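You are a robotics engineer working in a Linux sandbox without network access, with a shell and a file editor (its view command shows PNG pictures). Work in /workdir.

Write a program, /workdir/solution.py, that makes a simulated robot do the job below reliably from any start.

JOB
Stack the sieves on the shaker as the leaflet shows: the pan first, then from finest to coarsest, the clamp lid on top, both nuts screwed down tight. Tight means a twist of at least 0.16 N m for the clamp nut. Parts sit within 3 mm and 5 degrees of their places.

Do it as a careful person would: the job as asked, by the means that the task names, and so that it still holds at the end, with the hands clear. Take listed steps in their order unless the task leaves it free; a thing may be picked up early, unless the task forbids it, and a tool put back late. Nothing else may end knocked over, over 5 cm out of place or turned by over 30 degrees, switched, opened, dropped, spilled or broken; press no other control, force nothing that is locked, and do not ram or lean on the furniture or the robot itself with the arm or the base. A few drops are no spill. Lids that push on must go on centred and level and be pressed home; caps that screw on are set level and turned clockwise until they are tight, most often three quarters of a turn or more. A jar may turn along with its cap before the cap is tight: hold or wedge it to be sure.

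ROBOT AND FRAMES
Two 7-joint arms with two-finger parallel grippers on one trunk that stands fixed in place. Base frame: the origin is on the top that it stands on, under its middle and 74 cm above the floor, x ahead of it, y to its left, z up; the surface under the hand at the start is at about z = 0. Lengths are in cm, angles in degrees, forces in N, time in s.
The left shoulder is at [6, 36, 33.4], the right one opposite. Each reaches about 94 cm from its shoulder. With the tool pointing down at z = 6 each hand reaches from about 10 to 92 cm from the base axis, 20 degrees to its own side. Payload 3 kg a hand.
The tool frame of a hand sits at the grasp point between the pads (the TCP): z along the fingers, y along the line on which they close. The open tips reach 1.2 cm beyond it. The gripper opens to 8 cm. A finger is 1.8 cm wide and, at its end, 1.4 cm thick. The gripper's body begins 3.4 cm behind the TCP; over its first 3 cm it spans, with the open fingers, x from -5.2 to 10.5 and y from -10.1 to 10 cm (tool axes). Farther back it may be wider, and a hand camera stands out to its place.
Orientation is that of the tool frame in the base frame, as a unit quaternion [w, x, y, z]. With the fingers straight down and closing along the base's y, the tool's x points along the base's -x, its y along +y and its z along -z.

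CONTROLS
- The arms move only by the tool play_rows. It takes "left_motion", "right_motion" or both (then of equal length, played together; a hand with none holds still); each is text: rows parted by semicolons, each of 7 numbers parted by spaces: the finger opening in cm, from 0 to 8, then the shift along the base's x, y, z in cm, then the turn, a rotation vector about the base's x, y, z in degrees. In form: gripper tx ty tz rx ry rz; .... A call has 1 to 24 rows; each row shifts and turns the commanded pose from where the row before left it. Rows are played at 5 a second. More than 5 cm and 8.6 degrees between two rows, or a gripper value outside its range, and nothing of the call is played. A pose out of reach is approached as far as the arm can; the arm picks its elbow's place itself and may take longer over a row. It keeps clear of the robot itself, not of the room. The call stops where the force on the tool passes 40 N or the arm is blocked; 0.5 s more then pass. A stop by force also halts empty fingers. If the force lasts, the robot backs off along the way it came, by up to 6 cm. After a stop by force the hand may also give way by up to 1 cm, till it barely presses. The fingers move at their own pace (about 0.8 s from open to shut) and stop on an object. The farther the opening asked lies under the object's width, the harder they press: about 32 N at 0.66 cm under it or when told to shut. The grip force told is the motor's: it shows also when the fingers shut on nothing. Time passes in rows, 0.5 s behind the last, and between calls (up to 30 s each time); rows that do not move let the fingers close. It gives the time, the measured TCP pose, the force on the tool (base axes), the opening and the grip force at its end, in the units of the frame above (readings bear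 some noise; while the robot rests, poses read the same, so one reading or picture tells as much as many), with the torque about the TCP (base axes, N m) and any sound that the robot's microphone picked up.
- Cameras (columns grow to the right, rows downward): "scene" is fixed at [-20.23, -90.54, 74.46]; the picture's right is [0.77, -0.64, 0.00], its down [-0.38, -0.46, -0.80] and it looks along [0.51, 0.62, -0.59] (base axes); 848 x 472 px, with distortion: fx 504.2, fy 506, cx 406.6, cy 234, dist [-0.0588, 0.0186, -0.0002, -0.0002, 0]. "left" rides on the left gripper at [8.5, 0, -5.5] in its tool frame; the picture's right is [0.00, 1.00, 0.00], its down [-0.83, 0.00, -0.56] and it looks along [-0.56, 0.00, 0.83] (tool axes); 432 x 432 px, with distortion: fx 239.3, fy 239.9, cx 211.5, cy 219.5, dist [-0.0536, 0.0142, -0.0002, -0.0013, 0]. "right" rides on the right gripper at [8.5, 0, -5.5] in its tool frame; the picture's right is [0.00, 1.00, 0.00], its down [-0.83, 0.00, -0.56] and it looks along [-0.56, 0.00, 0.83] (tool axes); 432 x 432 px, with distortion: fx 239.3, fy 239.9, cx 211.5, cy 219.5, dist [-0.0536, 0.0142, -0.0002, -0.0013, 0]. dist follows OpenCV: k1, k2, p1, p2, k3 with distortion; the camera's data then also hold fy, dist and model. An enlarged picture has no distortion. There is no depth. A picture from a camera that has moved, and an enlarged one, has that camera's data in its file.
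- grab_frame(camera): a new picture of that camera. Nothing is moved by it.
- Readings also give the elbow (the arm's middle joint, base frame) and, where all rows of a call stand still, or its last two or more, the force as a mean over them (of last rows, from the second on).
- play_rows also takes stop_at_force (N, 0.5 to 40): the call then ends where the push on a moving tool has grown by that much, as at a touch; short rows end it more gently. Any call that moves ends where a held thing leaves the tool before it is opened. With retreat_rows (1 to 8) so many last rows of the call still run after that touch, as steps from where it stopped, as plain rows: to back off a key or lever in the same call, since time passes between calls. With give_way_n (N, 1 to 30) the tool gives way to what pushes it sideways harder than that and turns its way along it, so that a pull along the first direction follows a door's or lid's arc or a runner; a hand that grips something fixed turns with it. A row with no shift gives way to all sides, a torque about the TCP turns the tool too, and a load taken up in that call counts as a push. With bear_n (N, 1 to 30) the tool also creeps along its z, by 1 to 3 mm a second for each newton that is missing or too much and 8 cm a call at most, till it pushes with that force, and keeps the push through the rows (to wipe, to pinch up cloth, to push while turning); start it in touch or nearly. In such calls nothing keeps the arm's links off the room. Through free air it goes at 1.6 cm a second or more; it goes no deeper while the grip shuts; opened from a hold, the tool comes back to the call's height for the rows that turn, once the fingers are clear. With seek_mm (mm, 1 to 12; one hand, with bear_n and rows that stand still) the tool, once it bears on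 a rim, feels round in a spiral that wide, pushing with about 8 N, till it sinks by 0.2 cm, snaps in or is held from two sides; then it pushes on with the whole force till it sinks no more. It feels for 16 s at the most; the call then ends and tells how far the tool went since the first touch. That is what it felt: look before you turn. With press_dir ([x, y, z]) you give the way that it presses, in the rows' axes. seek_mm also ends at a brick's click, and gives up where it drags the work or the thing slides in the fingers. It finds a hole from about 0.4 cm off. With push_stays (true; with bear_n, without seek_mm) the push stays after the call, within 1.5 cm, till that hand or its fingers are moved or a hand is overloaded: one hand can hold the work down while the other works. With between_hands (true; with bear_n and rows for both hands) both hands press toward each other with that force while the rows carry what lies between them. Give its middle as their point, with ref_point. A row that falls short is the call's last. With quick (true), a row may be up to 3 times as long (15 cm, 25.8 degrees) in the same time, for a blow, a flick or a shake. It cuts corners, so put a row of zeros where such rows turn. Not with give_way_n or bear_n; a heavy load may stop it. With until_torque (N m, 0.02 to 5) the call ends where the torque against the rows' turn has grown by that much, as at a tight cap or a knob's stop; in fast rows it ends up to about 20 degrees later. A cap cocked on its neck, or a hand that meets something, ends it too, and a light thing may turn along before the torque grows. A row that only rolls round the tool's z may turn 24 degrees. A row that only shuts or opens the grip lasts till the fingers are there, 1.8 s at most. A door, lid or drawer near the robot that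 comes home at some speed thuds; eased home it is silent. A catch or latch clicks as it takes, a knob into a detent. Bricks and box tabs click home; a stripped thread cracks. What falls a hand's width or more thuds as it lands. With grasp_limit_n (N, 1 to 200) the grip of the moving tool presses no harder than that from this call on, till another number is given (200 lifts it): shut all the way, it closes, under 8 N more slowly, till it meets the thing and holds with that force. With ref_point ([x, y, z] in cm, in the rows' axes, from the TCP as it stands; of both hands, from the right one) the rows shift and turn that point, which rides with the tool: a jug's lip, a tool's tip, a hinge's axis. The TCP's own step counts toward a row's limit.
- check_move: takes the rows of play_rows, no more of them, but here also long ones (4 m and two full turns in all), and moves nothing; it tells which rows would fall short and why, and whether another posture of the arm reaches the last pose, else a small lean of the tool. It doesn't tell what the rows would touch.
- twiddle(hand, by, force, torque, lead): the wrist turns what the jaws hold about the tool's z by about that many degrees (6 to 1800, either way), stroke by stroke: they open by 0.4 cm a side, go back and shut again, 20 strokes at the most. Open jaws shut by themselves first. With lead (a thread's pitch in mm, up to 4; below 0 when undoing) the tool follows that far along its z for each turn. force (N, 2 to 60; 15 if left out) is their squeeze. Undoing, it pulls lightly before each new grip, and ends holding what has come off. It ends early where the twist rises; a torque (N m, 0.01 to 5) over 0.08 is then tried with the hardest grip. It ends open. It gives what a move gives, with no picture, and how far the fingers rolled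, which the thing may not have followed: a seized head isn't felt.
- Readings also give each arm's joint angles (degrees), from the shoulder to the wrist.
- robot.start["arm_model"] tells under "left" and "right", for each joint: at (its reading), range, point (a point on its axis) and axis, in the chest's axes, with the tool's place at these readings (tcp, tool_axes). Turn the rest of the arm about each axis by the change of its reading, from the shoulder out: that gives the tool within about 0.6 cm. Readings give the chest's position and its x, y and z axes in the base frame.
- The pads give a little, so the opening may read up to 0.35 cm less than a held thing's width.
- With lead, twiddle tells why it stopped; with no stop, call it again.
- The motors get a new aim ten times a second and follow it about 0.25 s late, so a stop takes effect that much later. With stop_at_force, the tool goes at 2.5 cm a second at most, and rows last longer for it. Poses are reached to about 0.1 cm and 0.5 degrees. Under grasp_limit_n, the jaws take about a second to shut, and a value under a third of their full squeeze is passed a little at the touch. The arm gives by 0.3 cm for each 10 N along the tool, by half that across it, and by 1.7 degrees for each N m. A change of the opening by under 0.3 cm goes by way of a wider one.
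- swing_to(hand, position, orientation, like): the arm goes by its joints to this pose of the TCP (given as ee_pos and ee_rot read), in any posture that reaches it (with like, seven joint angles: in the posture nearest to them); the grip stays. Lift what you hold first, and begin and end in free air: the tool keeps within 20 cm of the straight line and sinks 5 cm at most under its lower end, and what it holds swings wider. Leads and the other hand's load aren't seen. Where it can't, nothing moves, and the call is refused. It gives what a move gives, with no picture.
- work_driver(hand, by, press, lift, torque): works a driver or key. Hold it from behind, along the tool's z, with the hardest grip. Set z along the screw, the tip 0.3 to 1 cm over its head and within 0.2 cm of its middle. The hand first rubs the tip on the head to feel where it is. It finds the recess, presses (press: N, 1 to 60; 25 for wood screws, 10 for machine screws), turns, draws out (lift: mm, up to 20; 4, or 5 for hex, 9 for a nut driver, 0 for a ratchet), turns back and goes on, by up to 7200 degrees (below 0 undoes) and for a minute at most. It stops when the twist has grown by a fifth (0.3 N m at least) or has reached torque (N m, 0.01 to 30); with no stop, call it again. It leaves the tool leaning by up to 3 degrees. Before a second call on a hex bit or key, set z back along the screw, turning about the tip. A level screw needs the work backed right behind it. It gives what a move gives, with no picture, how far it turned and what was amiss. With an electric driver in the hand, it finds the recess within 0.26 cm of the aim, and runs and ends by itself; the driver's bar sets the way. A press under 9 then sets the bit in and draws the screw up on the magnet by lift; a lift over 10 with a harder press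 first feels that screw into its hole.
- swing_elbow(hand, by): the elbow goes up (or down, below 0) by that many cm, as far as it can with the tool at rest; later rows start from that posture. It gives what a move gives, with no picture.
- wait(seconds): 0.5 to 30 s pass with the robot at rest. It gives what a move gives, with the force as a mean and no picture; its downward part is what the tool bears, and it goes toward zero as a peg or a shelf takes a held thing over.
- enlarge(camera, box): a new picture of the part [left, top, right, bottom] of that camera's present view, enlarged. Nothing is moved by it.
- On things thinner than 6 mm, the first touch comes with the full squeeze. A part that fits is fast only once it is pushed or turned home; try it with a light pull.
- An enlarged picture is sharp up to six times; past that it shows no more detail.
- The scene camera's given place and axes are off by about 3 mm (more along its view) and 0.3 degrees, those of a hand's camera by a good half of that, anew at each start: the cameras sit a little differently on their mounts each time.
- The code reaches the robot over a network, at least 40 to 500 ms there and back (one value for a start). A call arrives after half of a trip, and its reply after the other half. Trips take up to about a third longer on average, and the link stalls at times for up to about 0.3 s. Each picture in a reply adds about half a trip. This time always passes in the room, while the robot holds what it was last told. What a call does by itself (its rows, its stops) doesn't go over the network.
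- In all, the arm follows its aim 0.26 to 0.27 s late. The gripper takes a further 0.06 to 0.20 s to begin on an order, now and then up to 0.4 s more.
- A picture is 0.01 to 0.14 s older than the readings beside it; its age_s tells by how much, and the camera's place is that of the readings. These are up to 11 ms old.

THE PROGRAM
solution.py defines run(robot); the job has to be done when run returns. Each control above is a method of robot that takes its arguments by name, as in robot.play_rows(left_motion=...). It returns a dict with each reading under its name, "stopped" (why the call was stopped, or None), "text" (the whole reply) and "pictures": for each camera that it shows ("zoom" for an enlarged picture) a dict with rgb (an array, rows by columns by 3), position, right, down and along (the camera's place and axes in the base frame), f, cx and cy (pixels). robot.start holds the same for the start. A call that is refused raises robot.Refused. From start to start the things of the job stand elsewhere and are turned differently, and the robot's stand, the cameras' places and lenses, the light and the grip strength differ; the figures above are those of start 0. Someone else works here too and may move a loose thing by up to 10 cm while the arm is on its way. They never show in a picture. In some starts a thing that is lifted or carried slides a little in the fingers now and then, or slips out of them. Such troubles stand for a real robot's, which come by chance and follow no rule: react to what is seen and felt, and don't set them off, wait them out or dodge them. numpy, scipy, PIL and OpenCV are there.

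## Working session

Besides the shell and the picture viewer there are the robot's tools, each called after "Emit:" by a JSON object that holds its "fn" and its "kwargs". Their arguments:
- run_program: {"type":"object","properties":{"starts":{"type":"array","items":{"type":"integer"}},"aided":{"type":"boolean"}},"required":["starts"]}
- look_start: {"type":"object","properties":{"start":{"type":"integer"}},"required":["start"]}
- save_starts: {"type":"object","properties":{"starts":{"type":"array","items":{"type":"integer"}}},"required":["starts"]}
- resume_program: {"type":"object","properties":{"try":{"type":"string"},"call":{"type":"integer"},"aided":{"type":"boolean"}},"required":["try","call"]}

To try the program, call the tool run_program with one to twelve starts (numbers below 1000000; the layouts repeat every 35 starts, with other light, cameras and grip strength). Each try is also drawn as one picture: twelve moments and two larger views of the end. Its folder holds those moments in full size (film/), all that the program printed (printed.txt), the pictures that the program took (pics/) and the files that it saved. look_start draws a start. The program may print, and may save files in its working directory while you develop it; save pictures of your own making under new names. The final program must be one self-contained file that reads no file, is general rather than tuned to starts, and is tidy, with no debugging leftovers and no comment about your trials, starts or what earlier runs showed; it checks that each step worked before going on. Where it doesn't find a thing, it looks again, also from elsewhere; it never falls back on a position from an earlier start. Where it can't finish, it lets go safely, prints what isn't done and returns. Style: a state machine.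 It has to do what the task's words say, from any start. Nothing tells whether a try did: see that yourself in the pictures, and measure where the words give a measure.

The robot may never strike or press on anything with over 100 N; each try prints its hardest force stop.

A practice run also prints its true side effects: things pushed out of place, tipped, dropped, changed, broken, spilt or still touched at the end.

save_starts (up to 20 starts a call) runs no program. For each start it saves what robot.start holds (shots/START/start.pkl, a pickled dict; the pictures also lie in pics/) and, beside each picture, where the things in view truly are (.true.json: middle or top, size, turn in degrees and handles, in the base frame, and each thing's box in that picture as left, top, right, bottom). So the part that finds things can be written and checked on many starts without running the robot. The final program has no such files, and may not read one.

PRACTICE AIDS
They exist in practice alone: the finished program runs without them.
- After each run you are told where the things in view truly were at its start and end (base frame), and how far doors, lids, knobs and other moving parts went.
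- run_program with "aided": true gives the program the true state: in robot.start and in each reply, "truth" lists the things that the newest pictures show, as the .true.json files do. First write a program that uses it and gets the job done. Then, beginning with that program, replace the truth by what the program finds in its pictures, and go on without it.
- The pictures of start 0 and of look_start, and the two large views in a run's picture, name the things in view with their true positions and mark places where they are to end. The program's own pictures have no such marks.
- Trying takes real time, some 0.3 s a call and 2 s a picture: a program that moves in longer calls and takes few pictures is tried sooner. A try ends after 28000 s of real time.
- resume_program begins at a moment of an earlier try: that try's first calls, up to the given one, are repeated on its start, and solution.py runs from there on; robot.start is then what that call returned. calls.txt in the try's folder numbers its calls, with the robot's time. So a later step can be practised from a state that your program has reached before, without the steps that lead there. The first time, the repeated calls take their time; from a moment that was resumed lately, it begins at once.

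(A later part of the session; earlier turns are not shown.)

```bash
cd /workdir && sed -n 1,360p src/p5_job.py
```

```text
# ---------------------------------------------------------------- how each kind of thing is handled
@dataclass(eq=False)
class Kind:
    name: str
    shape: Shape
    count: int              # how many of them the job needs
    circle: tuple           # radius and height of the circle by which it is spotted
    period: float           # the turn after which it looks the same; 0 if it is round
    grips: list             # its possible poses in the frame of an upright tool
    leans: tuple            # how the tool may lean, about its closing line, to put it in its place
    opening: float          # of the fingers, before and after the grip
    width: tuple            # the range of openings at which the fingers hold it
    balls: list             # (x, y, z, radius): they cover it
    righting: Pose = None   # if it has fallen over: the pose in which to let it go on the table


WALL_R = 5.12               # where flat pads on either side of a sieve's wall have their middle
RIM_BALLS = [[x, y, z, 2.3] for x, y, z, *_ in loop(3.6, 1.9, 10)]
SIEVES = Kind("sieve", PAN, 5, (WALL_R, SIEVE_H), 0,
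              [Pose(np.array([0, y, 2.9]), DOWN) for y in (WALL_R, -WALL_R)], (0, 22),
              3.0, (0.12, 0.9), RIM_BALLS)
LIDS = Kind("lid", LID, 1, (WALL_R, LID_DISC_Z), 180, [Pose(3.5 * Z, DOWN)], (0, 22),
            5.0, (1.6, 2.5), RIM_BALLS + [[x, 0, 1.5, 1.6] for x in (-9, -7, 7, 9)])
NUT_GRIP_Z = 1.9
NUTS = Kind("nut", NUT, 2, (NUT_R, NUT_H), 72,
            [Pose(NUT_GRIP_Z * Z, rot_z(yaw) @ DOWN) for yaw in (0, 18, 180, 198)], (0,),
            5.5, (3.0, 4.1), [[0, 0, 1.2, 2.3]])
KINDS = [SIEVES, LIDS, NUTS]


def fallen_nuts(shape, period, hold):
    """A nut that lies like this is taken by a leaning tool and let go nearly a quarter turn on."""
    turned = Pose(np.zeros(3), rot_y(75))
    lowest = (turned * shape.lie)(shape.edges[:, :3])[:, 2].min()
    grips = [Pose(np.array(hold), rot_z(yaw) @ DOWN) for yaw in (0, 180)]
    return replace(NUTS, shape=shape, period=period, grips=grips, leans=(45, -30),
                   righting=turned.raised(-lowest))


NUT_LIES = [NUTS, fallen_nuts(NUT_ON_SIDE, 360, (-0.3, 0, 2.2)),
            fallen_nuts(NUT_ON_HEAD, 72, (-0.4, 0, 1.8))]


@dataclass(eq=False)
class Thing:
    kind: Kind
    pose: Pose
    pitch: float = 0.0      # of a sieve's mesh; 0 for the pan

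    @property
    def shape(self):
        return SIEVE if self.pitch else self.kind.shape

    @property
    def name(self):
        if self.kind is not SIEVES:
            return self.kind.name
        return f"sieve with wires {10 * self.pitch:.1f} mm apart" if self.pitch else "pan"

    def balls(self, grip):
        """Balls in the tool's frame that cover it when it is held like this."""
        balls = np.array(self.kind.balls)
        return np.c_[grip(balls[:, :3]), balls[:, 3]]


@dataclass
class Plan:
    hand: Hand
    grip: Pose              # the thing in the tool's frame
    pick: Pose              # the thing on the table, turned to suit the grip
    place: Pose             # the thing in its place
    pick_q: np.ndarray      # the arm's postures above both
    place_q: np.ndarray
    final: bool             # False if the place is only a better spot on the table


class State(Enum):
    """Each state is carried out by the method of Job that its value names."""
    SURVEY = "survey"
    CALIBRATE = "calibrate"
    INSPECT = "inspect"
    CHOOSE = "choose"
    APPROACH = "approach"
    GRASP = "grasp"
    CARRY = "carry"
    SET_DOWN = "set_down"
    SEAT = "seat"
    START_NUT = "start_nut"
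    REACH_NUT = "reach_nut"
    SCREW = "screw"
    RELEASE = "release"
    CHECK = "check"
    RECOVER = "recover"
    REVIEW = "review"
    ABANDON = "abandon"
    PARK = "park"
    DONE = "done"


STEPS = ["the pan", "the finest sieve", "the second sieve", "the third sieve", "the coarsest sieve",
         "the lid", "the first nut", "the second nut"]
PATIENCE = 8                # troubles in a row after which the job is given up
DETOUR_LEANS = (0, 22, -20, 35, 45)
HOVER, LOW_HOVER = 9.0, 3.5     # how far above its grip the hand looks at a thing
OVER_RODS = ROD_Z + 3.0     # the height of a carried thing's underside above the shaker
STACK_STEP = SIEVE_H - SKIRT_H
PAN_Z = RING_Z - SKIRT_H
NUT_HOME_Z = PAN_Z + SIEVES.count * STACK_STEP + BAR_Z
TIGHT = 0.3                 # N m: well over the 0.16 that counts as tight
PROBES = np.vstack([np.zeros((2, 2)), loop(0.1, 0, 5)[:, :2], loop(0.2, 0, 8)[:, :2]])
SURVEY_VIEWS = [("left", 43, 12), ("left", 43, 42), ("right", 43, -12), ("right", 43, -40)]
CALIBRATION_VIEWS = [(-45, 10), (0, 34), (45, 0), (90, 34), (135, 10), (90, -15), (45, 45)]


# ---------------------------------------------------------------- the job
class Job:
    def __init__(self, robot):
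        self.robot = robot
        self.hands = {name: Hand(robot, name) for name in ("left", "right")}
        self.shaker = self.leaflet = None
        self.right_limit = -53.0
        self.loose, self.placed = [], []
        self.hints = []                 # spots where a view showed something as big as a nut
        self.thing = self.plan = self.hand = None
        self.grip = None                # the held thing in the tool's frame
        self.first_nut = None           # with its plan; it is tried again after the second
        self.troubles = 0

    def run(self, state=State.SURVEY):
        while state is not State.DONE:
            try:
                state = getattr(self, state.value)()
            except (Trouble, self.robot.Refused) as trouble:
                print(f"{state.name}: {trouble}")
                self.troubles += 1
                if self.troubles <= PATIENCE + 2:
                    state = State.RECOVER
                else:
                    state = State.ABANDON if self.troubles == PATIENCE + 3 else State.DONE
        rest = STEPS[len(self.placed):]
        print("Not done: " + ", ".join(rest) if rest else "The stack is built and clamped.")

    # ------------------------------------------------------------ what is where
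    def obstacles(self, hand, without=None):
        found = Obstacles(self.right_limit)
        found.cylinder((-0.5, 0), 5, 7)                         # the mast: foot, bracket and pole
        found.box(Pose.upright(BRACKET_X, 0), BRACKET_SIZE)
        found.box(Pose(np.array([-10.0, 0, 50]), rot_y(-13)), (3, 3, 45))
        for other in self.hands.values():
            if other is not hand:
                found.cylinder(other.arm.shoulder, 10, 75)
                found.box(Pose(other.arm.shoulder, np.eye(3)), (8, 15, 9))
        if self.shaker is None or self.leaflet is None:
            found.box(Pose.upright(55, 0), (35, 50, LEAFLET_TOP[1]))
            return found
        shaker = hand.shaker or self.shaker
        found.box(shaker, (*HOUSING_HALF, HOUSING_Z))
        found.box(shaker, (*DECK_HALF, DECK_Z))
        stacked = min(SIEVES.count, len(self.placed))
        found.cylinder(shaker.p, RING_R[1], RING_Z + STACK_STEP * stacked)
        for y in (ROD_Y, -ROD_Y):
            found.cylinder(shaker([0, y, 0]), ROD_R, ROD_Z)
        if len(self.placed) > SIEVES.count:
            found.box(shaker.raised(ROD_Z - 1), (2, ROD_Y + 2, 1.6))
        back, height = LEAFLET_TOP
        face = Pose(np.array([back, 0, height]) / 2, rot_y(np.degrees(np.arctan2(back, height))))
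        found.box(self.leaflet * face, (0.5, LEAFLET_HALF + 1, norm(face.p)))
        found.box(self.leaflet * Pose.upright(back + 2, 0), (2, LEAFLET_HALF + 1, height))
        for thing in self.loose:
            if thing is without:
                continue
            if thing.kind in NUT_LIES:
                found.cylinder(thing.pose.p, NUT_R + NUT_LOBE, 2 * thing.shape.middle)
            elif thing.kind is SIEVES:
                found.cylinder(thing.pose.p, SIEVE_R, SIEVE_H)
            else:
                found.cylinder(thing.pose.p, SIEVE_R, LID_DISC_Z)
                found.box(thing.pose, (ROD_Y + BAR_HALF, BAR_HALF, BAR_Z))
                found.box(thing.pose, (*KNOB_HALF, KNOB_Z))
        return found

    def missing(self, kind):
        return kind.count - sum(thing.kind.name == kind.name for thing in self.loose + self.placed)

    def all_found(self):
        return self.shaker and self.leaflet and not any(map(self.missing, KINDS))

    def nut_handled(self):
        return self.thing is not None and self.thing.kind in NUT_LIES

    def target(self, hand):
        """Where the next thing belongs, and the turns about z in which it may be put there."""
        level = len(self.placed)
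        if level <= SIEVES.count:
            pose = hand.shaker * Pose.upright(0, 0, PAN_Z + STACK_STEP * level)
            return pose, np.arange(0, 360, 10) if level < SIEVES.count else (90, -90)
        side = 1 if level == SIEVES.count + 1 else -1
        return hand.shaker * Pose.upright(0, side * ROD_Y, ROD_Z), np.arange(0, 360, 20)

    def near_shaker(self, point):
        return self.shaker and norm((point - self.shaker.p)[:2]) < 14 and point[2] > DECK_Z

    # ------------------------------------------------------------ looking
    def take(self, hand):
        """Makes this hand the working one; the other waits out of the way."""
        for other in sorted(self.hands.values(), key=lambda other: other is not self.hand):
            if other is not hand and norm(other.q - Arm.PARKED) > 20:
                self.hand = other
                other.swing(Arm.PARKED, self.obstacles(other))
        self.hand = hand

    def viewpoint(self, hand, position, turn):
        """The posture that puts the camera at the position, and its cost; or None, inf."""
        pose = Pose(position - turn @ CAMERA.p, turn)
        return hand.arm.best_posture(pose, self.obstacles(hand), finger_balls(8), gap=3)

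    def can_reach(self, hand, q):
        return hand.arm.route(hand.q, q, self.obstacles(hand), finger_balls(8)) is not None

    def view_from(self, hand, q):
        self.take(hand)
        if hand.order < 8:
            hand.set_fingers(8)
        hand.swing(q, self.obstacles(hand))
        return hand.look()

    def views_of(self, point, distance, count, pitches=(22, 45)):
        """Looks at a point from so many sides in turn; yields the hand that is looking."""
        options, used = [], []
        for hand, yaw, pitch in itertools.product(self.hands.values(), range(0, 360, 40), pitches):
            turn = rot_z(yaw + 17 * self.troubles) @ rot_y(pitch) @ DOWN
            position = point - distance * turn @ SIGHT
            if self.obstacles(hand).room(np.linspace(position, point, 30)[:-8]).min() > 0:
                q, cost = self.viewpoint(hand, position, turn)
                if q is not None:
                    options.append((cost + 1.0 * (hand is not self.hand), hand, q, position))
        for _, hand, q, position in sorted(options, key=lambda option: option[0]):
            if (len(used) < count and all(norm(position - old) > distance / 4 for old in used)
                    and self.can_reach(hand, q)):
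                used.append(position)
                self.view_from(hand, q)
                yield hand

    def taken(self, spot, radius):
        """Whether something that is known already stands in the way of a thing at the spot."""
        if self.shaker and (abs(self.shaker.inverse()(spot)[:2]) < HOUSING_HALF).all():
            return True
        if self.leaflet:
            back, side, _ = self.leaflet.inverse()(spot)
            if back > -1 and abs(side) < LEAFLET_HALF + 1:
                return True
        return any(norm((thing.pose.p - spot)[:2]) < radius + thing.kind.circle[0] - 1.5
                   for thing in self.loose)

    def identify(self, hand, shape, spot, height, period):
        """The pose of the shape whose circle was seen at the spot, if a close-up confirms it."""
        guess = Pose.upright(*at_height(hand.view, spot, height)[:2])
        guess = search(shape, guess, hand.view, (0.6, 0.6, 0, 0, 0, period / 2))
        outline = guess(loop(shape.size * 0.8, shape.middle)[:, :3])
        if score(shape, guess, hand.view) < 0.5 or hand.view.shows(outline).mean() < 0.8:
            return None
        picture = hand.close_up(shape, guess)
        pose, quality = locate(shape, guess, picture, 0.4, period / 30)
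        if shape is NUT and self.nut_handled():
            if locate(NUT_ON_HEAD, pose, picture, 1.0, 36)[1] > quality - 0.1:
                return None
        return pose if quality > 0.66 else None

    def scan(self, hand):
        """Notes the things of the job that the hand's last view shows."""
        spots = round_spots(hand.view, WALL_R, SIEVE_H, 0.2)
        small_spots = round_spots(hand.view, NUT_R, NUT_H, 0.15)
        for spot in spots:
            self.shaker = self.shaker or self.identify(hand, SHAKER, spot, RING_Z, 180)
        for kind in KINDS:
            radius, height = kind.circle
            for spot in small_spots if kind is NUTS else spots:
                if self.missing(kind) and not self.taken(spot, radius):
                    pose = self.identify(hand, kind.shape, spot, height, kind.period)
                    if pose and not self.taken(pose.p, radius):
                        self.loose.append(Thing(kind, pose))
                        self.right_limit = min(self.right_limit, pose.p[1] - 16)
        self.hints.extend(small_spots)

    def find_fallen_nut(self):
        """A nut that has been in the fingers may lie any way up.  The spot where most views
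        showed something of its size is looked at from several sides."""
        hints = np.reshape([spot for spot in self.hints if not self.taken(spot, NUT_R)], (-1, 3))
        group = max(norm(hints[:, None] - hints) < 1.5, key=sum, default=[])
        if sum(group) < 2:
            return
        spot, self.hints = hints[group].mean(0), list(hints[~group])
        pictures = [hand.zoom(spot, 4.5) for hand in self.views_of(spot, 25, 3, pitches=(-10, 65))]
        best, found = 0.52, None
        for picture, kind in itertools.product(pictures, NUT_LIES):
            for yaw in range(0, kind.period, 72):
                pose, _ = locate(kind.shape, Pose.upright(*spot[:2], 0, yaw), picture, 1.5, 36)
                pose = refine(kind.shape, pose, pictures, UPRIGHT)
                quality = sum(score(kind.shape, pose, each) for each in pictures) / 3
                if quality > best:
                    best, found = quality, Thing(kind, Pose.upright(*pose.p[:2], 0, pose.yaw))
        if found:
            self.loose.append(found)

    def aim(self):
        """Looks at the thing that the hand is above, and corrects the plan's pick."""
        thing, plan, hand = self.thing, self.plan, self.hand
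        picture = hand.look()
        if thing.kind in NUT_LIES:
            picture = hand.zoom(plan.pick([0, 0, 1]), 3.5)
        pose, quality = locate(thing.shape, plan.pick, picture, 0.9, 4 if thing.kind.period else 0)
        if quality < 0.5:
            raise Trouble(f"the {thing.name} is not where it was")
        thing.pose = plan.pick = pose
        return pose * plan.grip.inverse()

    def holding(self):
        return self.grip is not None and self.hand.opening > 0.12

    def feel_grip(self):
        """Checks that the thing is in the fingers and measures how it lies there."""
        hand, thing = self.hand, self.thing
        picture = hand.look()
        if not self.holding():
            raise Trouble(f"the {thing.name} is not in the fingers")
        pose, quality = fit(thing.shape, picture.tool * self.grip, picture,
                            (0.5, 0.1, 0.8, 0, 6, 0), (0.3, 0.1, 0.5, 1, 5, 1), picture.tool)
        grip = picture.tool.inverse() * pose
        if quality > 0.45 and thing.kind not in NUT_LIES:   # a nut is too small to tell its depth
            self.grip = grip
        off = self.plan.grip * grip.inverse()
        askew = norm(off.p) > 1.1 or norm(rot_vector(off.r)[:2]) > 7
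        least, most = thing.kind.width
        if self.plan.final and (quality < 0.45 or askew or not least < hand.opening < most):
            raise Trouble(f"the {thing.name} does not lie in the fingers as it should")

    def see_nut(self, picture, rod, height):
        """The pose of a nut at about this height on the rod, or None."""
        pose, quality = fit(NUT, Pose.upright(*rod.p[:2], height), picture,
                            (0.08, 0.08, 0.8, 0, 0, 36), (0.05, 0.05, 0.5, 0.5, 0.5, 10))
        return pose if quality > 0.45 else None

    def see_seated(self, picture, place):
        """Whether the picture shows the present sieve or lid level and home in its place."""
        pose, quality = fit(self.thing.shape, place, picture,
                            (0.25, 0.25, 0, 0, 0, 0), (0.2, 0.2, 0.1, 1, 1, 1))
        return quality > 0.5 and pose.tilt < 2.5 and norm(pose.p - place.p) < 0.35

    # ------------------------------------------------------------ planning
    def best_way_down(self, hand, poses, rise):
        """Of the tool poses, the one that the arm can come down on most easily: its index, its
        cost and the posture at the top of the way."""
        arm, extra = hand.arm, finger_balls(self.thing.kind.opening)
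        obstacles = self.obstacles(hand, without=self.thing)
        heights = np.linspace(0, rise, 2 + int(rise / 6))[1:]
        best = None, np.inf, None
        for index, pose in enumerate(poses):
            q, cost = arm.best_posture(pose, obstacles, extra, gap=0.5)
```

```bash
cd /workdir && sed -n 361,703p src/p5_job.py
```

```text
            for height in heights:
                if cost < best[1]:
                    q = arm.nearest(pose.raised(height), q)
                    room = -1 if q is None else arm.clearance(q, obstacles, extra)
                    effort = np.inf if room < 0.5 else arm.strain(q) + 0.4 * max(0, 4 - room)
                    cost += effort / len(heights)
            if cost < best[1]:
                best = index, cost, q
        return best

    def best_place(self, hand, grip, spot):
        """The present thing's pose in its place, or else at the spot, with the cost and posture."""
        target, turns = (spot, np.arange(0, 360, 20)) if spot else self.target(hand)
        places = [target.turned(yaw) for yaw in turns]
        rise = HOVER if spot else OVER_RODS - target.p[2]
        index, cost, q = self.best_way_down(hand, [pose * grip.inverse() for pose in places], rise)
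        return None if index is None else places[index], cost, q

    def holds(self, leans):
        """Ways to take hold of the present thing: cost, hand, grip, its pose and the posture."""
        thing, kind = self.thing, self.thing.kind
        picks = [thing.pose.turned(yaw) for yaw in np.arange(0, 360, kind.period or 15)]
        for hand, grip, lean in itertools.product(self.hands.values(), kind.grips, leans):
            grip = Pose(np.zeros(3), rot_y(-lean)) * grip
            tools = [pose * grip.inverse() for pose in picks]
            index, cost, q = self.best_way_down(hand, tools, HOVER)
            if index is not None:
                cost += 0.3 * (hand is not self.hand) + abs(lean) / 30
                yield cost, hand, grip, picks[index], q

    def best_plan(self, leans, spots=(None,)):
        """The cheapest way to take the present thing to its place, or else to one of the spots."""
        holds = list(self.holds(leans))
        for spot in spots:
            options = []
            for cost, hand, grip, pick, pick_q in holds:
                place, place_cost, place_q = self.best_place(hand, grip, spot)
                if place:
                    plan = Plan(hand, grip, pick, place, pick_q, place_q, spot is None)
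                    options.append((cost + place_cost, plan))
            for _, plan in sorted(options, key=lambda option: option[0])[:8]:
                extra = [*finger_balls(0), *self.thing.balls(plan.grip)]
                obstacles = self.obstacles(plan.hand, without=self.thing)
                way = plan.hand.arm.route(plan.pick_q, plan.place_q, obstacles, extra, CARRY_TILT)
                if way is not None and self.can_reach(plan.hand, plan.pick_q):
                    return plan
        return None

    def free_spots(self, point):
        """Some spots on the table with room for the present thing; roomy and near ones first."""
        spots = np.array(list(itertools.product(range(20, 52, 4), range(-40, 44, 4), [0.0])))
        room = np.min([self.obstacles(hand, without=self.thing).room(spots + z * Z)
                       for hand in self.hands.values() for z in (1, 10, 20)], 0)
        room -= self.thing.shape.size
        order = np.argsort(norm(spots - point) - 3 * np.minimum(room, 10))
        return [Pose.upright(*spots[i]) for i in order if room[i] > 1.5][self.troubles % 3::3][:8]

    # ------------------------------------------------------------ moving what is held
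    def enter(self, place, mouth):
        """Lowers the held thing past the height above its place at which a fit begins.  Where it
        comes down on an edge, it is lifted and tried a little to the side."""
        hand = self.hand
        for aside in PROBES:
            aim = place * Pose.upright(*aside)
            self.feel_grip()
            hand.settle(aim.raised(mouth + 0.3) * self.grip.inverse())
            hand.move(aim.raised(mouth - 0.55) * self.grip.inverse(), pace=0.2, stop_at_force=5)
            self.feel_grip()
            pose = hand.pose * self.grip
            if pose.p[2] + SKIRT_R * np.radians(pose.tilt) < place.p[2] + mouth - 0.25:
                return
            hand.go(hand.pose.raised(0.8), pace=0.4)
        raise Trouble(f"the {self.thing.name} does not go in")

    def let_go(self, rise):
        hand = self.hand
        hand.set_fingers(max(hand.order, self.thing.kind.opening))
        self.grip = None
        hand.go(hand.pose.raised(3), stop_at_force=6)
        hand.go(hand.pose.raised(max(0, rise - 3)))

    def done_with_thing(self):
        if self.thing not in self.placed:
            self.loose = [thing for thing in self.loose if thing is not self.thing]
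            self.placed.append(self.thing)
        self.troubles = 0
        return State.CHOOSE

    # ------------------------------------------------------------ the states
    def survey(self):
        """Finds the shaker, the leaflet and all loose things; first from high up, then closer."""
        last = self.thing.pose.p if self.thing else np.array([30.0, 0, 0])
        self.loose, self.hints, self.plan, views = [], [], None, []
        for name, x, y in SURVEY_VIEWS:
            hand, shift = self.hands[name], 4 * np.sin(2.0 * self.troubles)
            q, _ = self.viewpoint(hand, np.array([x + shift, y + shift, 55]), rot_y(30) @ DOWN)
            if q is not None:
                views.append(self.view_from(hand, q))
                self.scan(hand)
        self.leaflet = self.leaflet or find_leaflet(views)
        if self.shaker is None or self.leaflet is None:
            raise Trouble("the shaker or the leaflet was not found")
        tiles = np.array(list(itertools.product((12, 34, 56), range(-55, 60, 22), [0.0])))
        closer = itertools.chain(self.views_of(last, 38, 3), *(
            self.views_of(tile, 38, 1) for tile in tiles[np.argsort(norm(tiles - last))]))
        while not self.all_found() and (hand := next(closer, None)):
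            self.scan(hand)
            if self.missing(NUTS) and self.nut_handled():
                self.find_fallen_nut()
        if not self.all_found():
            names = [kind.name for kind in KINDS if self.missing(kind)]
            raise Trouble("not found: " + ", ".join(names))
        return State.CALIBRATE

    def calibrate(self):
        """Measures each camera's place on its hand, and where that hand finds the shaker."""
        for hand in sorted(self.hands.values(), key=lambda hand: hand is not self.hand):
            if hand.shaker:
                continue
            views = []
            for yaw, pitch in CALIBRATION_VIEWS:
                turn = rot_z(hand.arm.side * yaw + 10 * self.troubles) @ rot_y(pitch) @ DOWN
                q, _ = self.viewpoint(hand, self.shaker([0, 0, 8]) - 41 * turn @ SIGHT, turn)
                if q is None or len(views) == 5:
                    continue
                self.view_from(hand, q)
                whole = hand.close_up(SHAKER, self.shaker)
                pose = search(SHAKER, self.shaker, whole, (0.8, 0.8, 0.6, 0, 0, 1))
                tips = pose([[0, y, ROD_Z - 1] for y in (ROD_Y, -ROD_Y)])
                details = [hand.zoom(tip, 2.5) for tip in tips if hand.view.shows(tip)]
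                pose = refine(SHAKER, pose, [whole, *details], (2, 2, 2, 0.3, 0.3, 5))
                if score(SHAKER, pose, whole) > 0.6:
                    views.append((whole.given, whole.camera.inverse() * pose))
            mount, shaker, error = calibrate(views, self.shaker)
            if len(views) < 4 or error > 0.06:
                raise Trouble(f"the {hand.name} camera's views of the shaker disagree")
            hand.mount, hand.shaker = mount, shaker
        return State.INSPECT

    def inspect(self):
        """Measures the mesh of each loose sieve from close by."""
        sieves = [thing for thing in self.loose if thing.kind is SIEVES]
        for thing in sorted(sieves, key=lambda thing: thing.pose.p[1] * self.hand.arm.side):
            for hand in self.views_of(thing.pose.p, 30, 3):
                pose, quality = locate(PAN, thing.pose, hand.view, 0.9, 0)
                if quality > 0.55:
                    thing.pose, thing.pitch = pose, mesh_pitch(hand.zoom(pose.p + Z, 3.2), pose)
                    break
            else:
                raise Trouble("a sieve is not where it was")
        pitches = np.array([thing.pitch for thing in self.placed if thing.kind is SIEVES]
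                           + sorted(thing.pitch for thing in sieves))
        if pitches[0] > 0 or (pitches[1:] <= 1.4 * pitches[:-1]).any():
            raise Trouble("the meshes could not be told apart")
        return State.CHOOSE

    def choose(self):
        """Picks the next thing and plans its way; if need be, by way of a better spot."""
        if self.troubles > PATIENCE:
            return State.PARK
        if not self.loose:
            if not self.first_nut:
                return State.PARK
            (self.thing, self.plan), self.first_nut = self.first_nut, None
            return State.REACH_NUT
        order = [kind.name for kind in KINDS]
        self.thing = min(self.loose, key=lambda thing: (order.index(thing.kind.name), thing.pitch))
        kind, spots = self.thing.kind, self.free_spots(self.thing.pose.p)
        if kind.righting:
            self.plan = self.best_plan(kind.leans, [spot * kind.righting for spot in spots])
        else:
            self.plan = self.best_plan(kind.leans)
        self.plan = self.plan or self.best_plan(DETOUR_LEANS, spots)
        if not self.plan:
            raise Trouble(f"neither arm can take the {self.thing.name} to its place")
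        return State.APPROACH

    def approach(self):
        hand = self.plan.hand
        self.take(hand)
        hand.swing(self.plan.pick_q, self.obstacles(hand))
        tool = self.aim()
        hand.order = self.thing.kind.opening
        hand.go(tool.raised(LOW_HOVER), stop_at_force=8)
        return State.GRASP

    def grasp(self):
        hand, tool = self.hand, self.aim()
        hand.settle(tool.raised(LOW_HOVER), 0.2)
        hand.go(tool, pace=0.3, stop_at_force=5)
        hand.settle(tool, 0.08)
        hand.set_fingers(0)
        self.grip = hand.pose.inverse() * self.plan.pick
        self.feel_grip()
        hand.go(tool.raised(HOVER), pace=1.0)
        self.feel_grip()
        return State.CARRY

    def carry(self):
        obstacles = self.obstacles(self.hand, without=self.thing)
        self.hand.swing(self.plan.place_q, obstacles, self.thing.balls(self.grip))
        self.feel_grip()
        if not self.plan.final:
            return State.SET_DOWN
        return State.START_NUT if self.thing.kind is NUTS else State.SEAT

    def set_down(self):
        hand, place = self.hand, self.plan.place
        hand.go(place.raised(2.0) * self.grip.inverse(), stop_at_force=6)
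        hand.move(place.raised(-0.3) * self.grip.inverse(), pace=0.2, stop_at_force=4)
        self.thing.pose = place
        self.let_go(HOVER)
        self.troubles += 1
        return State.SURVEY if place.tilt > 1 else State.CHOOSE

    def seat(self):
        """Nests a sieve in the one below, or slides the lid over the rods and into the top one."""
        hand, place = self.hand, self.plan.place
        onto_rods = ROD_Z - LID_DISC_Z - place.p[2]
        mouths = [onto_rods, SKIRT_H] if self.thing.kind is LIDS else [SKIRT_H]
        hand.go(place.raised(OVER_RODS - place.p[2]) * self.grip.inverse())
        hand.go(place.raised(mouths[0] + 1.5) * self.grip.inverse(), stop_at_force=8)
        for mouth in mouths:
            self.enter(place, mouth)
        hand.settle(place.raised(0.25) * self.grip.inverse())       # draws the stack onto the axis
        hand.move(place.raised(-0.1) * self.grip.inverse(), pace=0.15, stop_at_force=4)
        return State.RELEASE

    def start_nut(self):
        """Feels the nut onto the tip of its rod."""
        hand, place = self.hand, self.plan.place
        hand.go(place.raised(1.5) * self.grip.inverse(), stop_at_force=6)
        self.feel_grip()
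        for width in (3, 5):
            hand.settle(place.raised(0.5) * self.grip.inverse())
            hand.play(np.zeros((6, 6)), bear_n=4, seek_mm=width)
            self.thing.pose = hand.pose * self.grip
            if self.thing.pose.p[2] < ROD_Z - 0.35:
                self.grip = None
                return State.SCREW
        raise Trouble("the nut does not go onto its rod")

    def reach_nut(self):
        """Brings the open fingers round a nut that is on its rod."""
        hand, rod = self.plan.hand, self.plan.place
        self.view_from(hand, self.plan.place_q)
        pose = self.see_nut(hand.view, rod, NUT_HOME_Z + 0.5)
        if not pose:
            raise Trouble("the nut is not on its rod")
        self.thing.pose, hand.order = pose, NUTS.opening
        tool = Pose(np.r_[rod.p[:2], pose.p[2] + NUT_GRIP_Z], (rod * self.plan.grip.inverse()).r)
        hand.settle(tool.raised(LOW_HOVER), 0.2)
        hand.go(tool, pace=0.3, stop_at_force=5)
        hand.settle(tool, 0.08)
        return State.SCREW

    def screw(self):
        """Turns the nut until it is down on the lid and the twist has risen to TIGHT."""
        hand, rod = self.hand, self.plan.place
        for _ in range(7):
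            stopped = hand.twiddle(1800, TIGHT)
            pose = self.see_nut(hand.look(), rod, hand.pose.p[2] - NUT_GRIP_Z)
            if not pose:
                raise Trouble("the nut is not on its rod")
            self.thing.pose = pose
            if stopped and "torque asked" in stopped and pose.p[2] < NUT_HOME_Z + 0.35:
                return State.RELEASE
            hand.go(Pose(np.r_[rod.p[:2], pose.p[2] + NUT_GRIP_Z], hand.pose.r), stop_at_force=8)
            if stopped and pose.p[2] > ROD_Z - 1.0:       # jammed at the start of the thread
                hand.twiddle(-180, TIGHT)
        raise Trouble("the nut does not come tight")

    def release(self):
        self.let_go(OVER_RODS + 4 - self.hand.pose.p[2])
        return State.CHECK

    def check(self):
        """Looks whether the thing stayed home when the hand let go."""
        hand, thing, place = self.hand, self.thing, self.plan.place
        hand.set_fingers(8)
        picture = hand.look()
        if thing.kind is NUTS:
            pose = self.see_nut(picture, place, NUT_HOME_Z)
            home = pose and pose.p[2] < NUT_HOME_Z + 0.35
            if home and len(self.placed) == SIEVES.count + 1:
                self.first_nut = thing, self.plan
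        else:
            home = self.see_seated(picture, place)
        if not home:
            raise Trouble(f"the {thing.name} is not seen in its place")
        return self.done_with_thing()

    def recover(self):
        """Gets the hand clear; then it puts down what it holds, or looks where the thing is."""
        hand, thing = self.hand, self.thing
        if hand is None:
            return State.SURVEY if self.troubles <= PATIENCE else State.PARK
        hand.wait()
        if not self.holding() or (hand.pose * self.grip).p[2] < 0.3:
            self.grip = None
            if hand.order < 3:
                hand.set_fingers(thing.kind.opening)
        at_shaker = self.near_shaker(hand.pose.p)
        rise = (OVER_RODS + 4 if at_shaker else HOVER + 4) - hand.pose.p[2]
        if rise > 0:
            hand.move(hand.pose.raised(rise), pace=1.0, stop_at_force=15)
        if self.holding():
            for spot in [*self.free_spots(hand.pose.p * [1, 1, 0]), self.plan.pick]:
                place, _, q = self.best_place(hand, self.grip, spot)
                if place:
                    self.plan = Plan(hand, self.grip, self.plan.pick, place, hand.q, q, False)
                    return State.CARRY
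            raise Trouble(f"there is no room to put the {thing.name} down")
        if self.troubles > PATIENCE:
            return State.PARK
        return State.REVIEW if at_shaker and self.plan and self.plan.final else State.SURVEY

    def review(self):
        """Looks from other sides whether the thing is in its place after all."""
        thing = self.thing
        for hand in self.views_of(self.plan.place.p + 2 * Z, 30, 3, pitches=(0, 60)):
            place = hand.shaker * self.plan.hand.shaker.inverse() * self.plan.place
            if thing.kind is NUTS:
                if self.see_nut(hand.zoom(place.p, 3.5), place, NUT_HOME_Z + 0.5):
                    return State.REACH_NUT
            elif self.see_seated(hand.close_up(thing.shape, place), place):
                return self.done_with_thing()
        return State.SURVEY

    def abandon(self):
        """The last resort: what is held goes straight down until it rests, and is let go."""
        if self.holding():
            self.hand.move(self.hand.pose.raised(-self.hand.pose.p[2]), stop_at_force=4)
            self.let_go(HOVER)
        return State.PARK

    def park(self):
        self.take(None)
        return State.DONE


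def run(robot):
    Job(robot).run()
```

```bash
cd /workdir && cat dev/near.py; cat dev/ed.py; cat dev/plan.py; cat dev/debug.py; cat res.sh; cat lg.sh; cat ctx.sh; ls dev; ls runs | tail -30
```

```text
exec(open('dev/rl.py').read())
def near(run,st,name,q,w=0.4,top=3):
    job,_,_=state(sorted(glob.glob('runs/%s/st_%04d_*'%(run,st)))[0]); h=job.hands[name]; arm=h.arm; q=np.array(q,float)
    F=arm.frames(q); mirror=np.array([1,arm.side,1,1]); sh=h.shaker
    print(run,name,q,'tool',F[3][0],'shaker',sh.p)
    res=[]
    for ln,(p,r),balls in zip(('upper','fore','wrist','hand'),F,(arm.UPPER_BALLS,arm.FORE_BALLS,arm.WRIST_BALLS,arm.HAND_BALLS)):
        for b in balls:
            c=p+r@(np.array(b)*mirror)[:3]
            for y in (ROD_Y,-ROD_Y):
                rod=sh([0,y,min(ROD_Z,c[2])]); res.append((norm(c-rod)-b[3]-ROD_R,ln,b,y,(rod-p)@r*mirror[:3]))
    for x in sorted(res,key=lambda x:x[0])[:top]: print('   %.2f'%x[0],*x[1:])
    for y in (ROD_Y,-ROD_Y):
        print('   tip',y,*[(ln,(sh([0,y,ROD_Z])-p)@r*mirror[:3]) for ln,(p,r) in zip(('fore','wrist','hand'),F[1:])])
if __name__=='__main__':
    near('042_start40',230,'right',[64,47,3,89,-3,44,-156])
    near('042_start45',240-1,'right',[66,58,6,76,22,51,70]) if 0 else None
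def sub(f,a,b,n=1):
    s=open(f).read(); assert s.count(a)>=1,(f,a); open(f,'w').write(s.replace(a,b) if n==0 else s.replace(a,b,n))
def cut(f,a,b,new):
    s=open(f).read(); i=s.index(a); j=s.index(b,i); open(f,'w').write(s[:i]+new+s[j:])
B,A,V,H,J=['/workdir/src/'+f for f in ('p1_base.py','p2_arm.py','p3_vision.py','p4_hand.py','p5_job.py')]
import pickle,sys,time
exec(''.join(open('/workdir/src/'+f).read() for f in ('p1_base.py','p2_arm.py','p3_vision.py','p4_hand.py','p5_job.py')))
np.set_printoptions(suppress=True,precision=1,linewidth=200)
L=pickle.load(open('/workdir/dev/layouts.pkl','rb'))
class Fake:
    Refused=KeyError
    def __init__(s,k): s.start=pickle.load(open(f'/workdir/shots/{k}/start.pkl','rb'))
PITCH={'sieve pan':0,'finest sieve':.159,'fine sieve':.296,'coarse sieve':.56,'coarsest sieve':1.05}
def make(k):
    job=Job(Fake(k)); job.shaker=Pose.upright(*L[k]['shaker'])
    for h in job.hands.values(): h.shaker=job.shaker
    job.leaflet=Pose.upright(55,job.shaker.p[1])
    for t in L[k]['things']:
        P=Pose.upright(*t['centre'][:2],0,t['yaw'])
        if t['name']=='leaflet': job.leaflet=Pose.upright(*t['centre'][:2],0,t['yaw']+90)*Pose.upright(-9.65,0)
        elif t['name'] in PITCH: job.loose.append(Thing(SIEVES,P,PITCH[t['name']]))
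        else: job.loose.append(Thing(LIDS if 'lid' in t['name'] else NUTS,P))
    job.right_limit=min([job.right_limit]+[t.pose.p[1]-16 for t in job.loose])
    return job
def level(job,thing):
    if thing.kind is SIEVES: return sorted(PITCH.values()).index(thing.pitch)
    return 5 if thing.kind is LIDS else max(6,len(job.placed))
if __name__=='__main__':
  for k in map(int,sys.argv[1:]) if len(sys.argv)>1 else range(35):
    job=make(k); out=[]
    while job.loose:
        order=[SIEVES,LIDS,NUTS]
        th=min(job.loose,key=lambda t:(order.index(t.kind),t.pitch))
        job.placed=[th]*level(job,th)
        try:
            job.choose(); p=job.plan; job.hand=p.hand
            lean=rot_vector(p.grip.r@DOWN); c=p.grip.tilt
            out.append('%s%s%s%s'%(p.hand.name[0],'%d'%round(c) if c>1 else '','' if p.final else '>(%d,%d)'%tuple(p.place.p[:2]),'*%d' % p.pick_q[5] if p.pick_q[5]<3 else ''))
        except Trouble as e: out.append('FAIL(%d,%d)'%tuple(th.pose.p[:2]))
        job.loose.remove(th); job.placed=job.placed+[th]
    print(k,' '.join(out),flush=True)


# ================= development logging
import pickle, time
np.set_printoptions(suppress=True, precision=2, linewidth=200)
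_LOG = open('log.txt', 'w', buffering=1)
def _log(*a): print(*a, file=_LOG)
def _ps3(p): return '%s r%s' % (p.p.round(2), rot_vector(p.r).round(2))
def _ps(p): return '%s r%s' % (p.p, rot_vector(p.r).round(1))
_N = [0]
class _Robot:
    def __init__(s, r): s._r = r; s.start = r.start; s.Refused = r.Refused
    def __getattr__(s, name):
        f = getattr(s._r, name)
        def g(**k):
            try: r = f(**k)
            except s.Refused as e: _log('   refused', name, np.round(k.get('position', 0), 1), np.round(k.get('like', 0)), str(e)[:300]); raise
            _N[0] += 1
            if name in ('grab_frame', 'enlarge', 'wait'): return r
            h = k.get('hand') or ('left' if 'left_motion' in k else 'right')
            extra = [l for l in r['text'].split('\n') if not l.startswith(('clock', 'left_', 'right_', 'chest', 'left j', 'right j', 'truth', 'stops so far'))]
            opt = {a: b for a, b in k.items() if a not in ('left_motion', 'right_motion', 'position', 'orientation', 'like', 'hand')}
            _log('   #%d %.0fs %s %s %s p%s F%s T%s w%s q%s %s' % (_N[0], r['clock'], name, h[0], opt or '', r[h + '_ee_pos'], r[h + '_force'], r[h + '_torque'], r[h + '_grip_width'], np.round(r[h + '_joint angles']).astype(int).tolist(), extra or ''))
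            return r
        return g
import io, base64, zlib
_LIE1, _LIE2 = NUT_LIES[1:]
class _P(pickle.Pickler):
    def persistent_id(s, o):
        if isinstance(o, _Robot): return 'robot'
        if isinstance(o, Picture): return 'none'
        if isinstance(o, Kind) and o in NUT_LIES[1:]: return '_LIE%d' % NUT_LIES.index(o)
        if isinstance(o, (type, Kind, Shape)):
            for k, v in globals().items():
                if v is o and not k.startswith('_'): return k
def _save(job, name):
    b = io.BytesIO(); _P(b).dump((job, name, _N[0])); open('st_%04d_%s.pkl' % (_N[0], name), 'wb').write(b.getvalue())
def _restore(data, robot):
    class U(pickle.Unpickler):
        def persistent_load(s, k): return robot if k == 'robot' else None if k == 'none' else globals()[k]
    job, name, _N[0] = U(io.BytesIO(data)).load(); return job, name
def _wrap(name):
    f = getattr(Job, name)
    def g(self, *a, **k):
        t = time.time(); _log('%s begins after call %d' % (name.upper(), _N[0])); _save(self, name)
        try: return f(self, *a, **k)
        except Exception as e: _log('  !!', name, repr(e)); raise
        finally:
            if name == 'survey': _log('  shaker', self.shaker and _ps(self.shaker), 'leaflet', self.leaflet and _ps(self.leaflet), [(t.name, t.pose.p) for t in self.loose])
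            if name == 'choose' and self.plan: p = self.plan; _log('  plan', self.thing.name, p.hand.name, 'grip', p.grip.p, 'pick', _ps(p.pick), p.pick_q.round(), 'place', _ps(p.place), p.place_q.round(), '%.1fs' % (time.time() - t))
            if name in ('approach', 'grasp'): _log('  pick', _ps(self.plan.pick))
            if name == 'inspect': _log('  pitches', [round(t.pitch, 3) for t in self.loose if t.kind is SIEVES])
    setattr(Job, name, g)
for _s in State:
    if hasattr(Job, _s.value): _wrap(_s.value)
_fg = Job.feel_grip
def _feel(self, *a, **k):
    r = _fg(self, *a, **k); g = self.grip
    _log('  grip', g.p, rot_vector(g.r @ self.plan.grip.r.T), 'w', self.hand.opening, 'score 0')
    return r
Job.feel_grip = _feel
_fit = fit
def fit(shape, guess, picture, spread, prior, pivot=None):
    import sys
    r = _fit(shape, guess, picture, spread, prior, pivot); f = sys._getframe(1); who = f.f_code.co_name
    if who == 'locate': who = f.f_back.f_code.co_name
    if who != 'find_fallen_nut': _log('  fit', who, [k for k in ('NUT_ON_SIDE', 'NUT_ON_HEAD', 'NUT', 'LID', 'PAN', 'SIEVE', 'SHAKER') if globals()[k] is shape][0], r[0].p, 'moved', r[0].p - guess.p, 'tilt %.1f' % r[0].tilt, 'yaw %.0f q %.2f' % (r[0].yaw, r[1]))
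    return r
_cal = calibrate
def calibrate(views, guess):
    r = _cal(views, guess); _log('  calibration', len(views), r[0].round(3), _ps(r[1]), '%.3f' % r[2]); return r
_RESUME = None
def run(robot):
    if _RESUME:
        job, name = _restore(base64.b64decode(_RESUME), _Robot(robot)); return _resumed(job, State(name))
    Job(_Robot(robot)).run()
def _resumed(job, state): job.run(state)

_mv = Hand.move
def _move(self, target, *a, **k):
    r = _mv(self, target, *a, **k); _log('        err', self.pose.p - target.p, rot_vector(self.pose.r @ target.r.T)); return r
Hand.move = _move
#!/bin/bash
# res.sh statefile [extra files]
cd /workdir; f=$1; shift; python -c "
import base64,sys; print('_RESUME = %r' % base64.b64encode(open('$f','rb').read()).decode())" > /tmp/res.py; ./mk.sh dev/debug.py /tmp/res.py "$@"; rm -f log.txt
#!/bin/bash
# lg.sh logfile : compact view
grep -v "swing_to.*\] $" $1 | sed -e 's/play_rows //; s/stopped in row/STOP row/; s/the force on the tool changed by as much as was asked.*/force/; s/(left hand)//; s/(right hand)//; s/stop_at_force/F/; s/, /,/g; s/  */ /g' | awk '/^ err/{printf " %s",$0; next}{printf "\n%s",$0}' | cut -c1-${2:-260}; echo
#!/bin/bash
# ctx.sh run k before after [width]: log round the k-th trouble
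f=runs/$1/log.txt; n=$(grep -n "^  !!" $f | sed -n "$2p" | cut -d: -f1); sed -n "$((n-$3)),$((n+$4))p" $f > /tmp/l.txt; sed -e 's/play_rows //; s/stopped in row/STOP row/; s/the force on the tool changed by as much as was asked.*/force/; s/(left hand)//; s/(right hand)//; s/stop_at_force/F/; s/, /,/g; s/  */ /g' /tmp/l.txt | awk '/^ err/{printf " %s",$0; next}{printf "\n%s",$0}' | cut -c1-${5:-220}; echo
ba.py
cam.py
debug.py
e1.py
e2.py
e3.py
e4.py
e5.py
ed.py
grips.py
k0.py
kin.py
lay.py
layouts.pkl
lib0.py
m1.py
mesh.py
multi_collect.py
near.py
o1.py
plan.py
plan2.py
reach.py
rl.py
seats.py
sheet.py
survey_collect.py
t1.py
t10.py
t11.py
t12.py
t13.py
t14.py
t2.py
t3.py
t4.py
t5.py
t6.py
t7.py
t8.py
t9.py
vlib.py
w.py
x1.py
x2.py
035_start28
036_start28
037_start28
038_start28
039_start28
040_start28
041_start13
041_start18
041_start19
041_start25
041_start26
041_start29
041_start3
041_start30
041_start31
041_start32
041_start33
041_start34
042_start35
042_start37
042_start39
042_start40
042_start41
042_start43
042_start44
042_start45
042_start47
042_start52
042_start58
042_start63
```

```bash
cd /workdir && cat dev/rl.py; for r in runs/04[12]_*; do n=$(grep -c "leant" $r/log.txt); m=$(grep -c "passed its limit" $r/log.txt); f=$(grep -c refused $r/log.txt); echo $r leant $n limit $m refused $f; done; grep -h "leant\|passed its limit" runs/04[12]_*/log.txt | cut -c1-420 | head -20
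```

```text
import json,glob,os,sys,time,pickle,io,re
exec(''.join(open('/workdir/src/'+f).read() for f in ('p1_base.py','p2_arm.py','p3_vision.py','p4_hand.py','p5_job.py')))
_v=open('/workdir/dev/vlib.py').read(); exec(_v[_v.index('def raw'):])
np.set_printoptions(suppress=True,precision=2,linewidth=200)
_LIE1,_LIE2=NUT_LIES[1:]
class _U(pickle.Unpickler):
    def persistent_load(s,k): return None if k in('robot','none') else globals()[k]
    def find_class(s,m,n): return globals()[n] if n in('Job','Hand','Arm','Pose','Thing','Plan','State','Obstacles') else super().find_class(m,n)
def state(f): return _U(open(f,'rb')).load()
def picfiles(d):
    fs=sorted((f for f in glob.glob(d+'/pics/*.png') if not os.path.basename(f).startswith('000')),key=lambda f:int(os.path.basename(f).split('_')[0]))
    ns=[int(l.split()[0]) for l in open(d+'/calls.txt') if l.split()[-1] in('grab_frame','enlarge')]
    return dict(zip(ns[len(ns)-len(fs):],fs))
def before(P,n): return P[max(k for k in P if k<=n)]
def ps(p): return '%s r%s'%(p.p,rot_vector(p.r).round(1))
runs/041_start13 leant 0 limit 0 refused 0
runs/041_start18 leant 0 limit 0 refused 0
runs/041_start19 leant 0 limit 0 refused 0
runs/041_start25 leant 0 limit 0 refused 17
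runs/041_start26 leant 0 limit 0 refused 0
runs/041_start29 leant 0 limit 0 refused 0
runs/041_start3 leant 0 limit 0 refused 0
runs/041_start30 leant 0 limit 2 refused 0
runs/041_start31 leant 0 limit 0 refused 0
runs/041_start32 leant 0 limit 0 refused 0
runs/041_start33 leant 0 limit 0 refused 0
runs/041_start34 leant 0 limit 0 refused 0
runs/042_start35 leant 0 limit 0 refused 0
runs/042_start37 leant 0 limit 0 refused 27
runs/042_start39 leant 0 limit 4 refused 0
runs/042_start40 leant 3 limit 0 refused 0
runs/042_start41 leant 0 limit 0 refused 0
runs/042_start43 leant 0 limit 0 refused 0
runs/042_start44 leant 0 limit 0 refused 0
runs/042_start45 leant 7 limit 0 refused 0
runs/042_start47 leant 0 limit 0 refused 1
runs/042_start52 leant 0 limit 2 refused 0
runs/042_start58 leant 0 limit 0 refused 0
runs/042_start63 leant 0 limit 0 refused 0
   #186 268s play_rows l  p[29.92, 5.83, 11.33] F[1.3, 0.2, -1.2] T[0.02, 0.19, 0.02] w0.35 q[55, 6, 2, 147, -22, 46, -26] ['stopped in row 1 (left hand): the force on the tool passed its limit at 40 N (the readings are from after the stop); the commanded pose is now the measured one']
  !! seat Trouble('the left hand did not get through: the force on the tool passed its limit at 40 N (the readings are from after the stop)')
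   #501 836s swing_to r  p[34.82, 1.25, 25.63] F[1.4, -0.1, -0.9] T[-0.04, 0.02, -0.02] w3.55 q[51, -7, 1, 139, 0, 48, -28] ['stopped (right hand): the force on the tool passed its limit at 44 N (the readings are from after the stop); the commanded pose is now the measured one']
  !! carry Trouble('the right arm was stopped (stopped (right hand): the force on the tool passed its limit at 44 N (the readings are from after the stop); the commanded pose is now the measured one)')
   #504 840s swing_to r  p[34.86, 1.37, 25.67] F[-2.1, -1.4, 0.0] T[0.0, 0.02, -0.02] w3.61 q[51, -8, 1, 140, 1, 47, -27] ['stopped (right hand): the force on the tool passed its limit at 43 N (the readings are from after the stop); the commanded pose is now the measured one']
  !! carry Trouble('the right arm was stopped (stopped (right hand): the force on the tool passed its limit at 43 N (the readings are from after the stop); the commanded pose is now the measured one)')
   #235 322s play_rows r {'stop_at_force': 8} p[33.51, 28.47, 6.45] F[-0.2, -0.6, -0.6] T[0.0, 0.01, 0.01] w3.03 q[64, 47, 3, 89, -3, 44, -156] ['the right wrist leant on something, up to 6 N']
   #238 325s play_rows r {'stop_at_force': 5} p[33.31, 28.81, 6.3] F[0.1, 0.3, -0.3] T[0.05, 0.03, -0.01] w3.03 q[64, 47, 3, 89, -3, 44, -156] ['the right wrist leant on something, up to 21 N', 'stopped in row 3 (right hand): the arm was blocked (hand on something outside); the commanded pose is now the measured one']
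   #240 329s play_rows r {'stop_at_force': 15} p[33.35, 28.72, 13.04] F[-0.3, -1.0, -0.2] T[0.05, 0.0, 0.0] w3.03 q[63, 40, 5, 90, -4, 50, -156] ['the right wrist leant on something, up to 5 N']
   #230 316s play_rows r {'stop_at_force': 5} p[25.32, 33.91, 2.91] F[0.1, -0.3, -0.6] T[0.05, 0.0, 0.01] w3.02 q[66, 57, 6, 77, 22, 51, 70] ['the right wrist leant on something, up to 13 N']
   #231 317s play_rows r  p[25.41, 34.19, 2.93] F[0.3, 0.8, -0.2] T[0.02, 0.02, 0.03] w3.02 q[66, 58, 6, 75, 22, 51, 70] ['the right wrist leant on something, up to 13 N']
   #232 318s play_rows r  p[25.37, 34.13, 2.94] F[-1.2, 0.5, -0.7] T[-0.04, 0.02, -0.01] w3.02 q[66, 58, 6, 76, 22, 51, 70] ['the right wrist leant on something, up to 20 N']
   #233 319s play_rows r  p[25.49, 34.14, 2.79] F[0.6, 0.7, -0.2] T[-0.01, -0.01, 0.04] w3.02 q[66, 58, 6, 75, 21, 52, 70] ['the right wrist leant on something, up to 29 N']
   #234 320s play_rows r  p[25.49, 34.18, 2.86] F[-0.3, 0.9, -0.1] T[0.08, -0.01, 0.08] w0.46 q[66, 58, 6, 75, 21, 51, 70] ['the right wrist leant on something, up to 20 N']
   #237 323s play_rows r  p[25.3, 33.93, 3.14] F[-0.3, 0.4, -0.9] T[-0.08, -0.05, -0.03] w0.43 q[66, 57, 6, 76, 21, 52, 70] ['the right wrist leant on something, up to 29 N', 'stopped in row 3 (right hand): the arm was blocked; the commanded pose is now the measured one']
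   #239 329s play_rows r {'stop_at_force': 15} p[25.19, 33.98, 13.11] F[-0.8, -0.2, -1.1] T[-0.02, 0.01, -0.03] w0.43 q[66, 47, 6, 79, 20, 59, 74] ['the right wrist leant on something, up to 8 N']
   #176 224s play_rows l  p[29.96, 4.87, 12.48] F[-2.6, 2.8, 0.1] T[-0.4, -0.25, -0.05] w0.45 q[47, 6, 9, 144, -17, 50, -20] ['stopped in row 3 (left hand): the force on the tool passed its limit at 40 N (the readings are from after the stop); the commanded pose is now the measured one']
  !! seat Trouble('the left hand did not get through: the force on the tool passed its limit at 40 N (the readings are from after the stop)')
```

```bash
cd /workdir && ls runs/042_start52 | head -80; grep -n "passed its limit" runs/042_start52/log.txt runs/041_start30/log.txt | cut -c1-100
```

```text
calls.txt
film
film.png
log.txt
pics
printed.txt
solution.py
st_0000_survey.pkl
st_0025_calibrate.pkl
st_0088_inspect.pkl
st_0115_approach.pkl
st_0115_choose.pkl
st_0120_grasp.pkl
st_0131_carry.pkl
st_0135_seat.pkl
st_0145_release.pkl
st_0148_check.pkl
st_0151_approach.pkl
st_0151_choose.pkl
st_0157_grasp.pkl
st_0167_carry.pkl
st_0171_seat.pkl
st_0176_recover.pkl
st_0178_carry.pkl
st_0183_set_down.pkl
st_0188_approach.pkl
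st_0188_choose.pkl
st_0192_grasp.pkl
st_0201_carry.pkl
st_0206_seat.pkl
st_0216_release.pkl
st_0219_check.pkl
st_0222_approach.pkl
st_0222_choose.pkl
st_0230_grasp.pkl
st_0239_carry.pkl
st_0243_seat.pkl
st_0252_release.pkl
st_0255_check.pkl
st_0258_approach.pkl
st_0258_choose.pkl
st_0262_grasp.pkl
st_0271_carry.pkl
st_0276_seat.pkl
st_0287_release.pkl
st_0290_check.pkl
st_0293_approach.pkl
st_0293_choose.pkl
st_0298_grasp.pkl
st_0308_carry.pkl
st_0314_seat.pkl
st_0323_release.pkl
st_0326_check.pkl
st_0329_approach.pkl
st_0329_choose.pkl
st_0338_grasp.pkl
st_0348_carry.pkl
st_0352_seat.pkl
st_0369_release.pkl
st_0372_check.pkl
st_0375_approach.pkl
st_0375_choose.pkl
st_0384_grasp.pkl
st_0395_carry.pkl
st_0400_start_nut.pkl
st_0406_screw.pkl
st_0417_release.pkl
st_0420_check.pkl
st_0423_approach.pkl
st_0423_choose.pkl
st_0429_grasp.pkl
st_0439_carry.pkl
st_0443_start_nut.pkl
st_0448_screw.pkl
st_0459_release.pkl
st_0462_check.pkl
st_0465_choose.pkl
st_0465_reach_nut.pkl
st_0471_screw.pkl
st_0474_release.pkl
runs/042_start52/log.txt:149:   #176 224s play_rows l  p[29.96, 4.87, 12.48] F[-2.6, 2.8, 0.1] T[-0.
runs/042_start52/log.txt:151:  !! seat Trouble('the left hand did not get through: the force on the 
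runs/041_start30/log.txt:164:   #186 268s play_rows l  p[29.92, 5.83, 11.33] F[1.3, 0.2, -1.2] T[0.0
runs/041_start30/log.txt:166:  !! seat Trouble('the left hand did not get through: the force on the 
```

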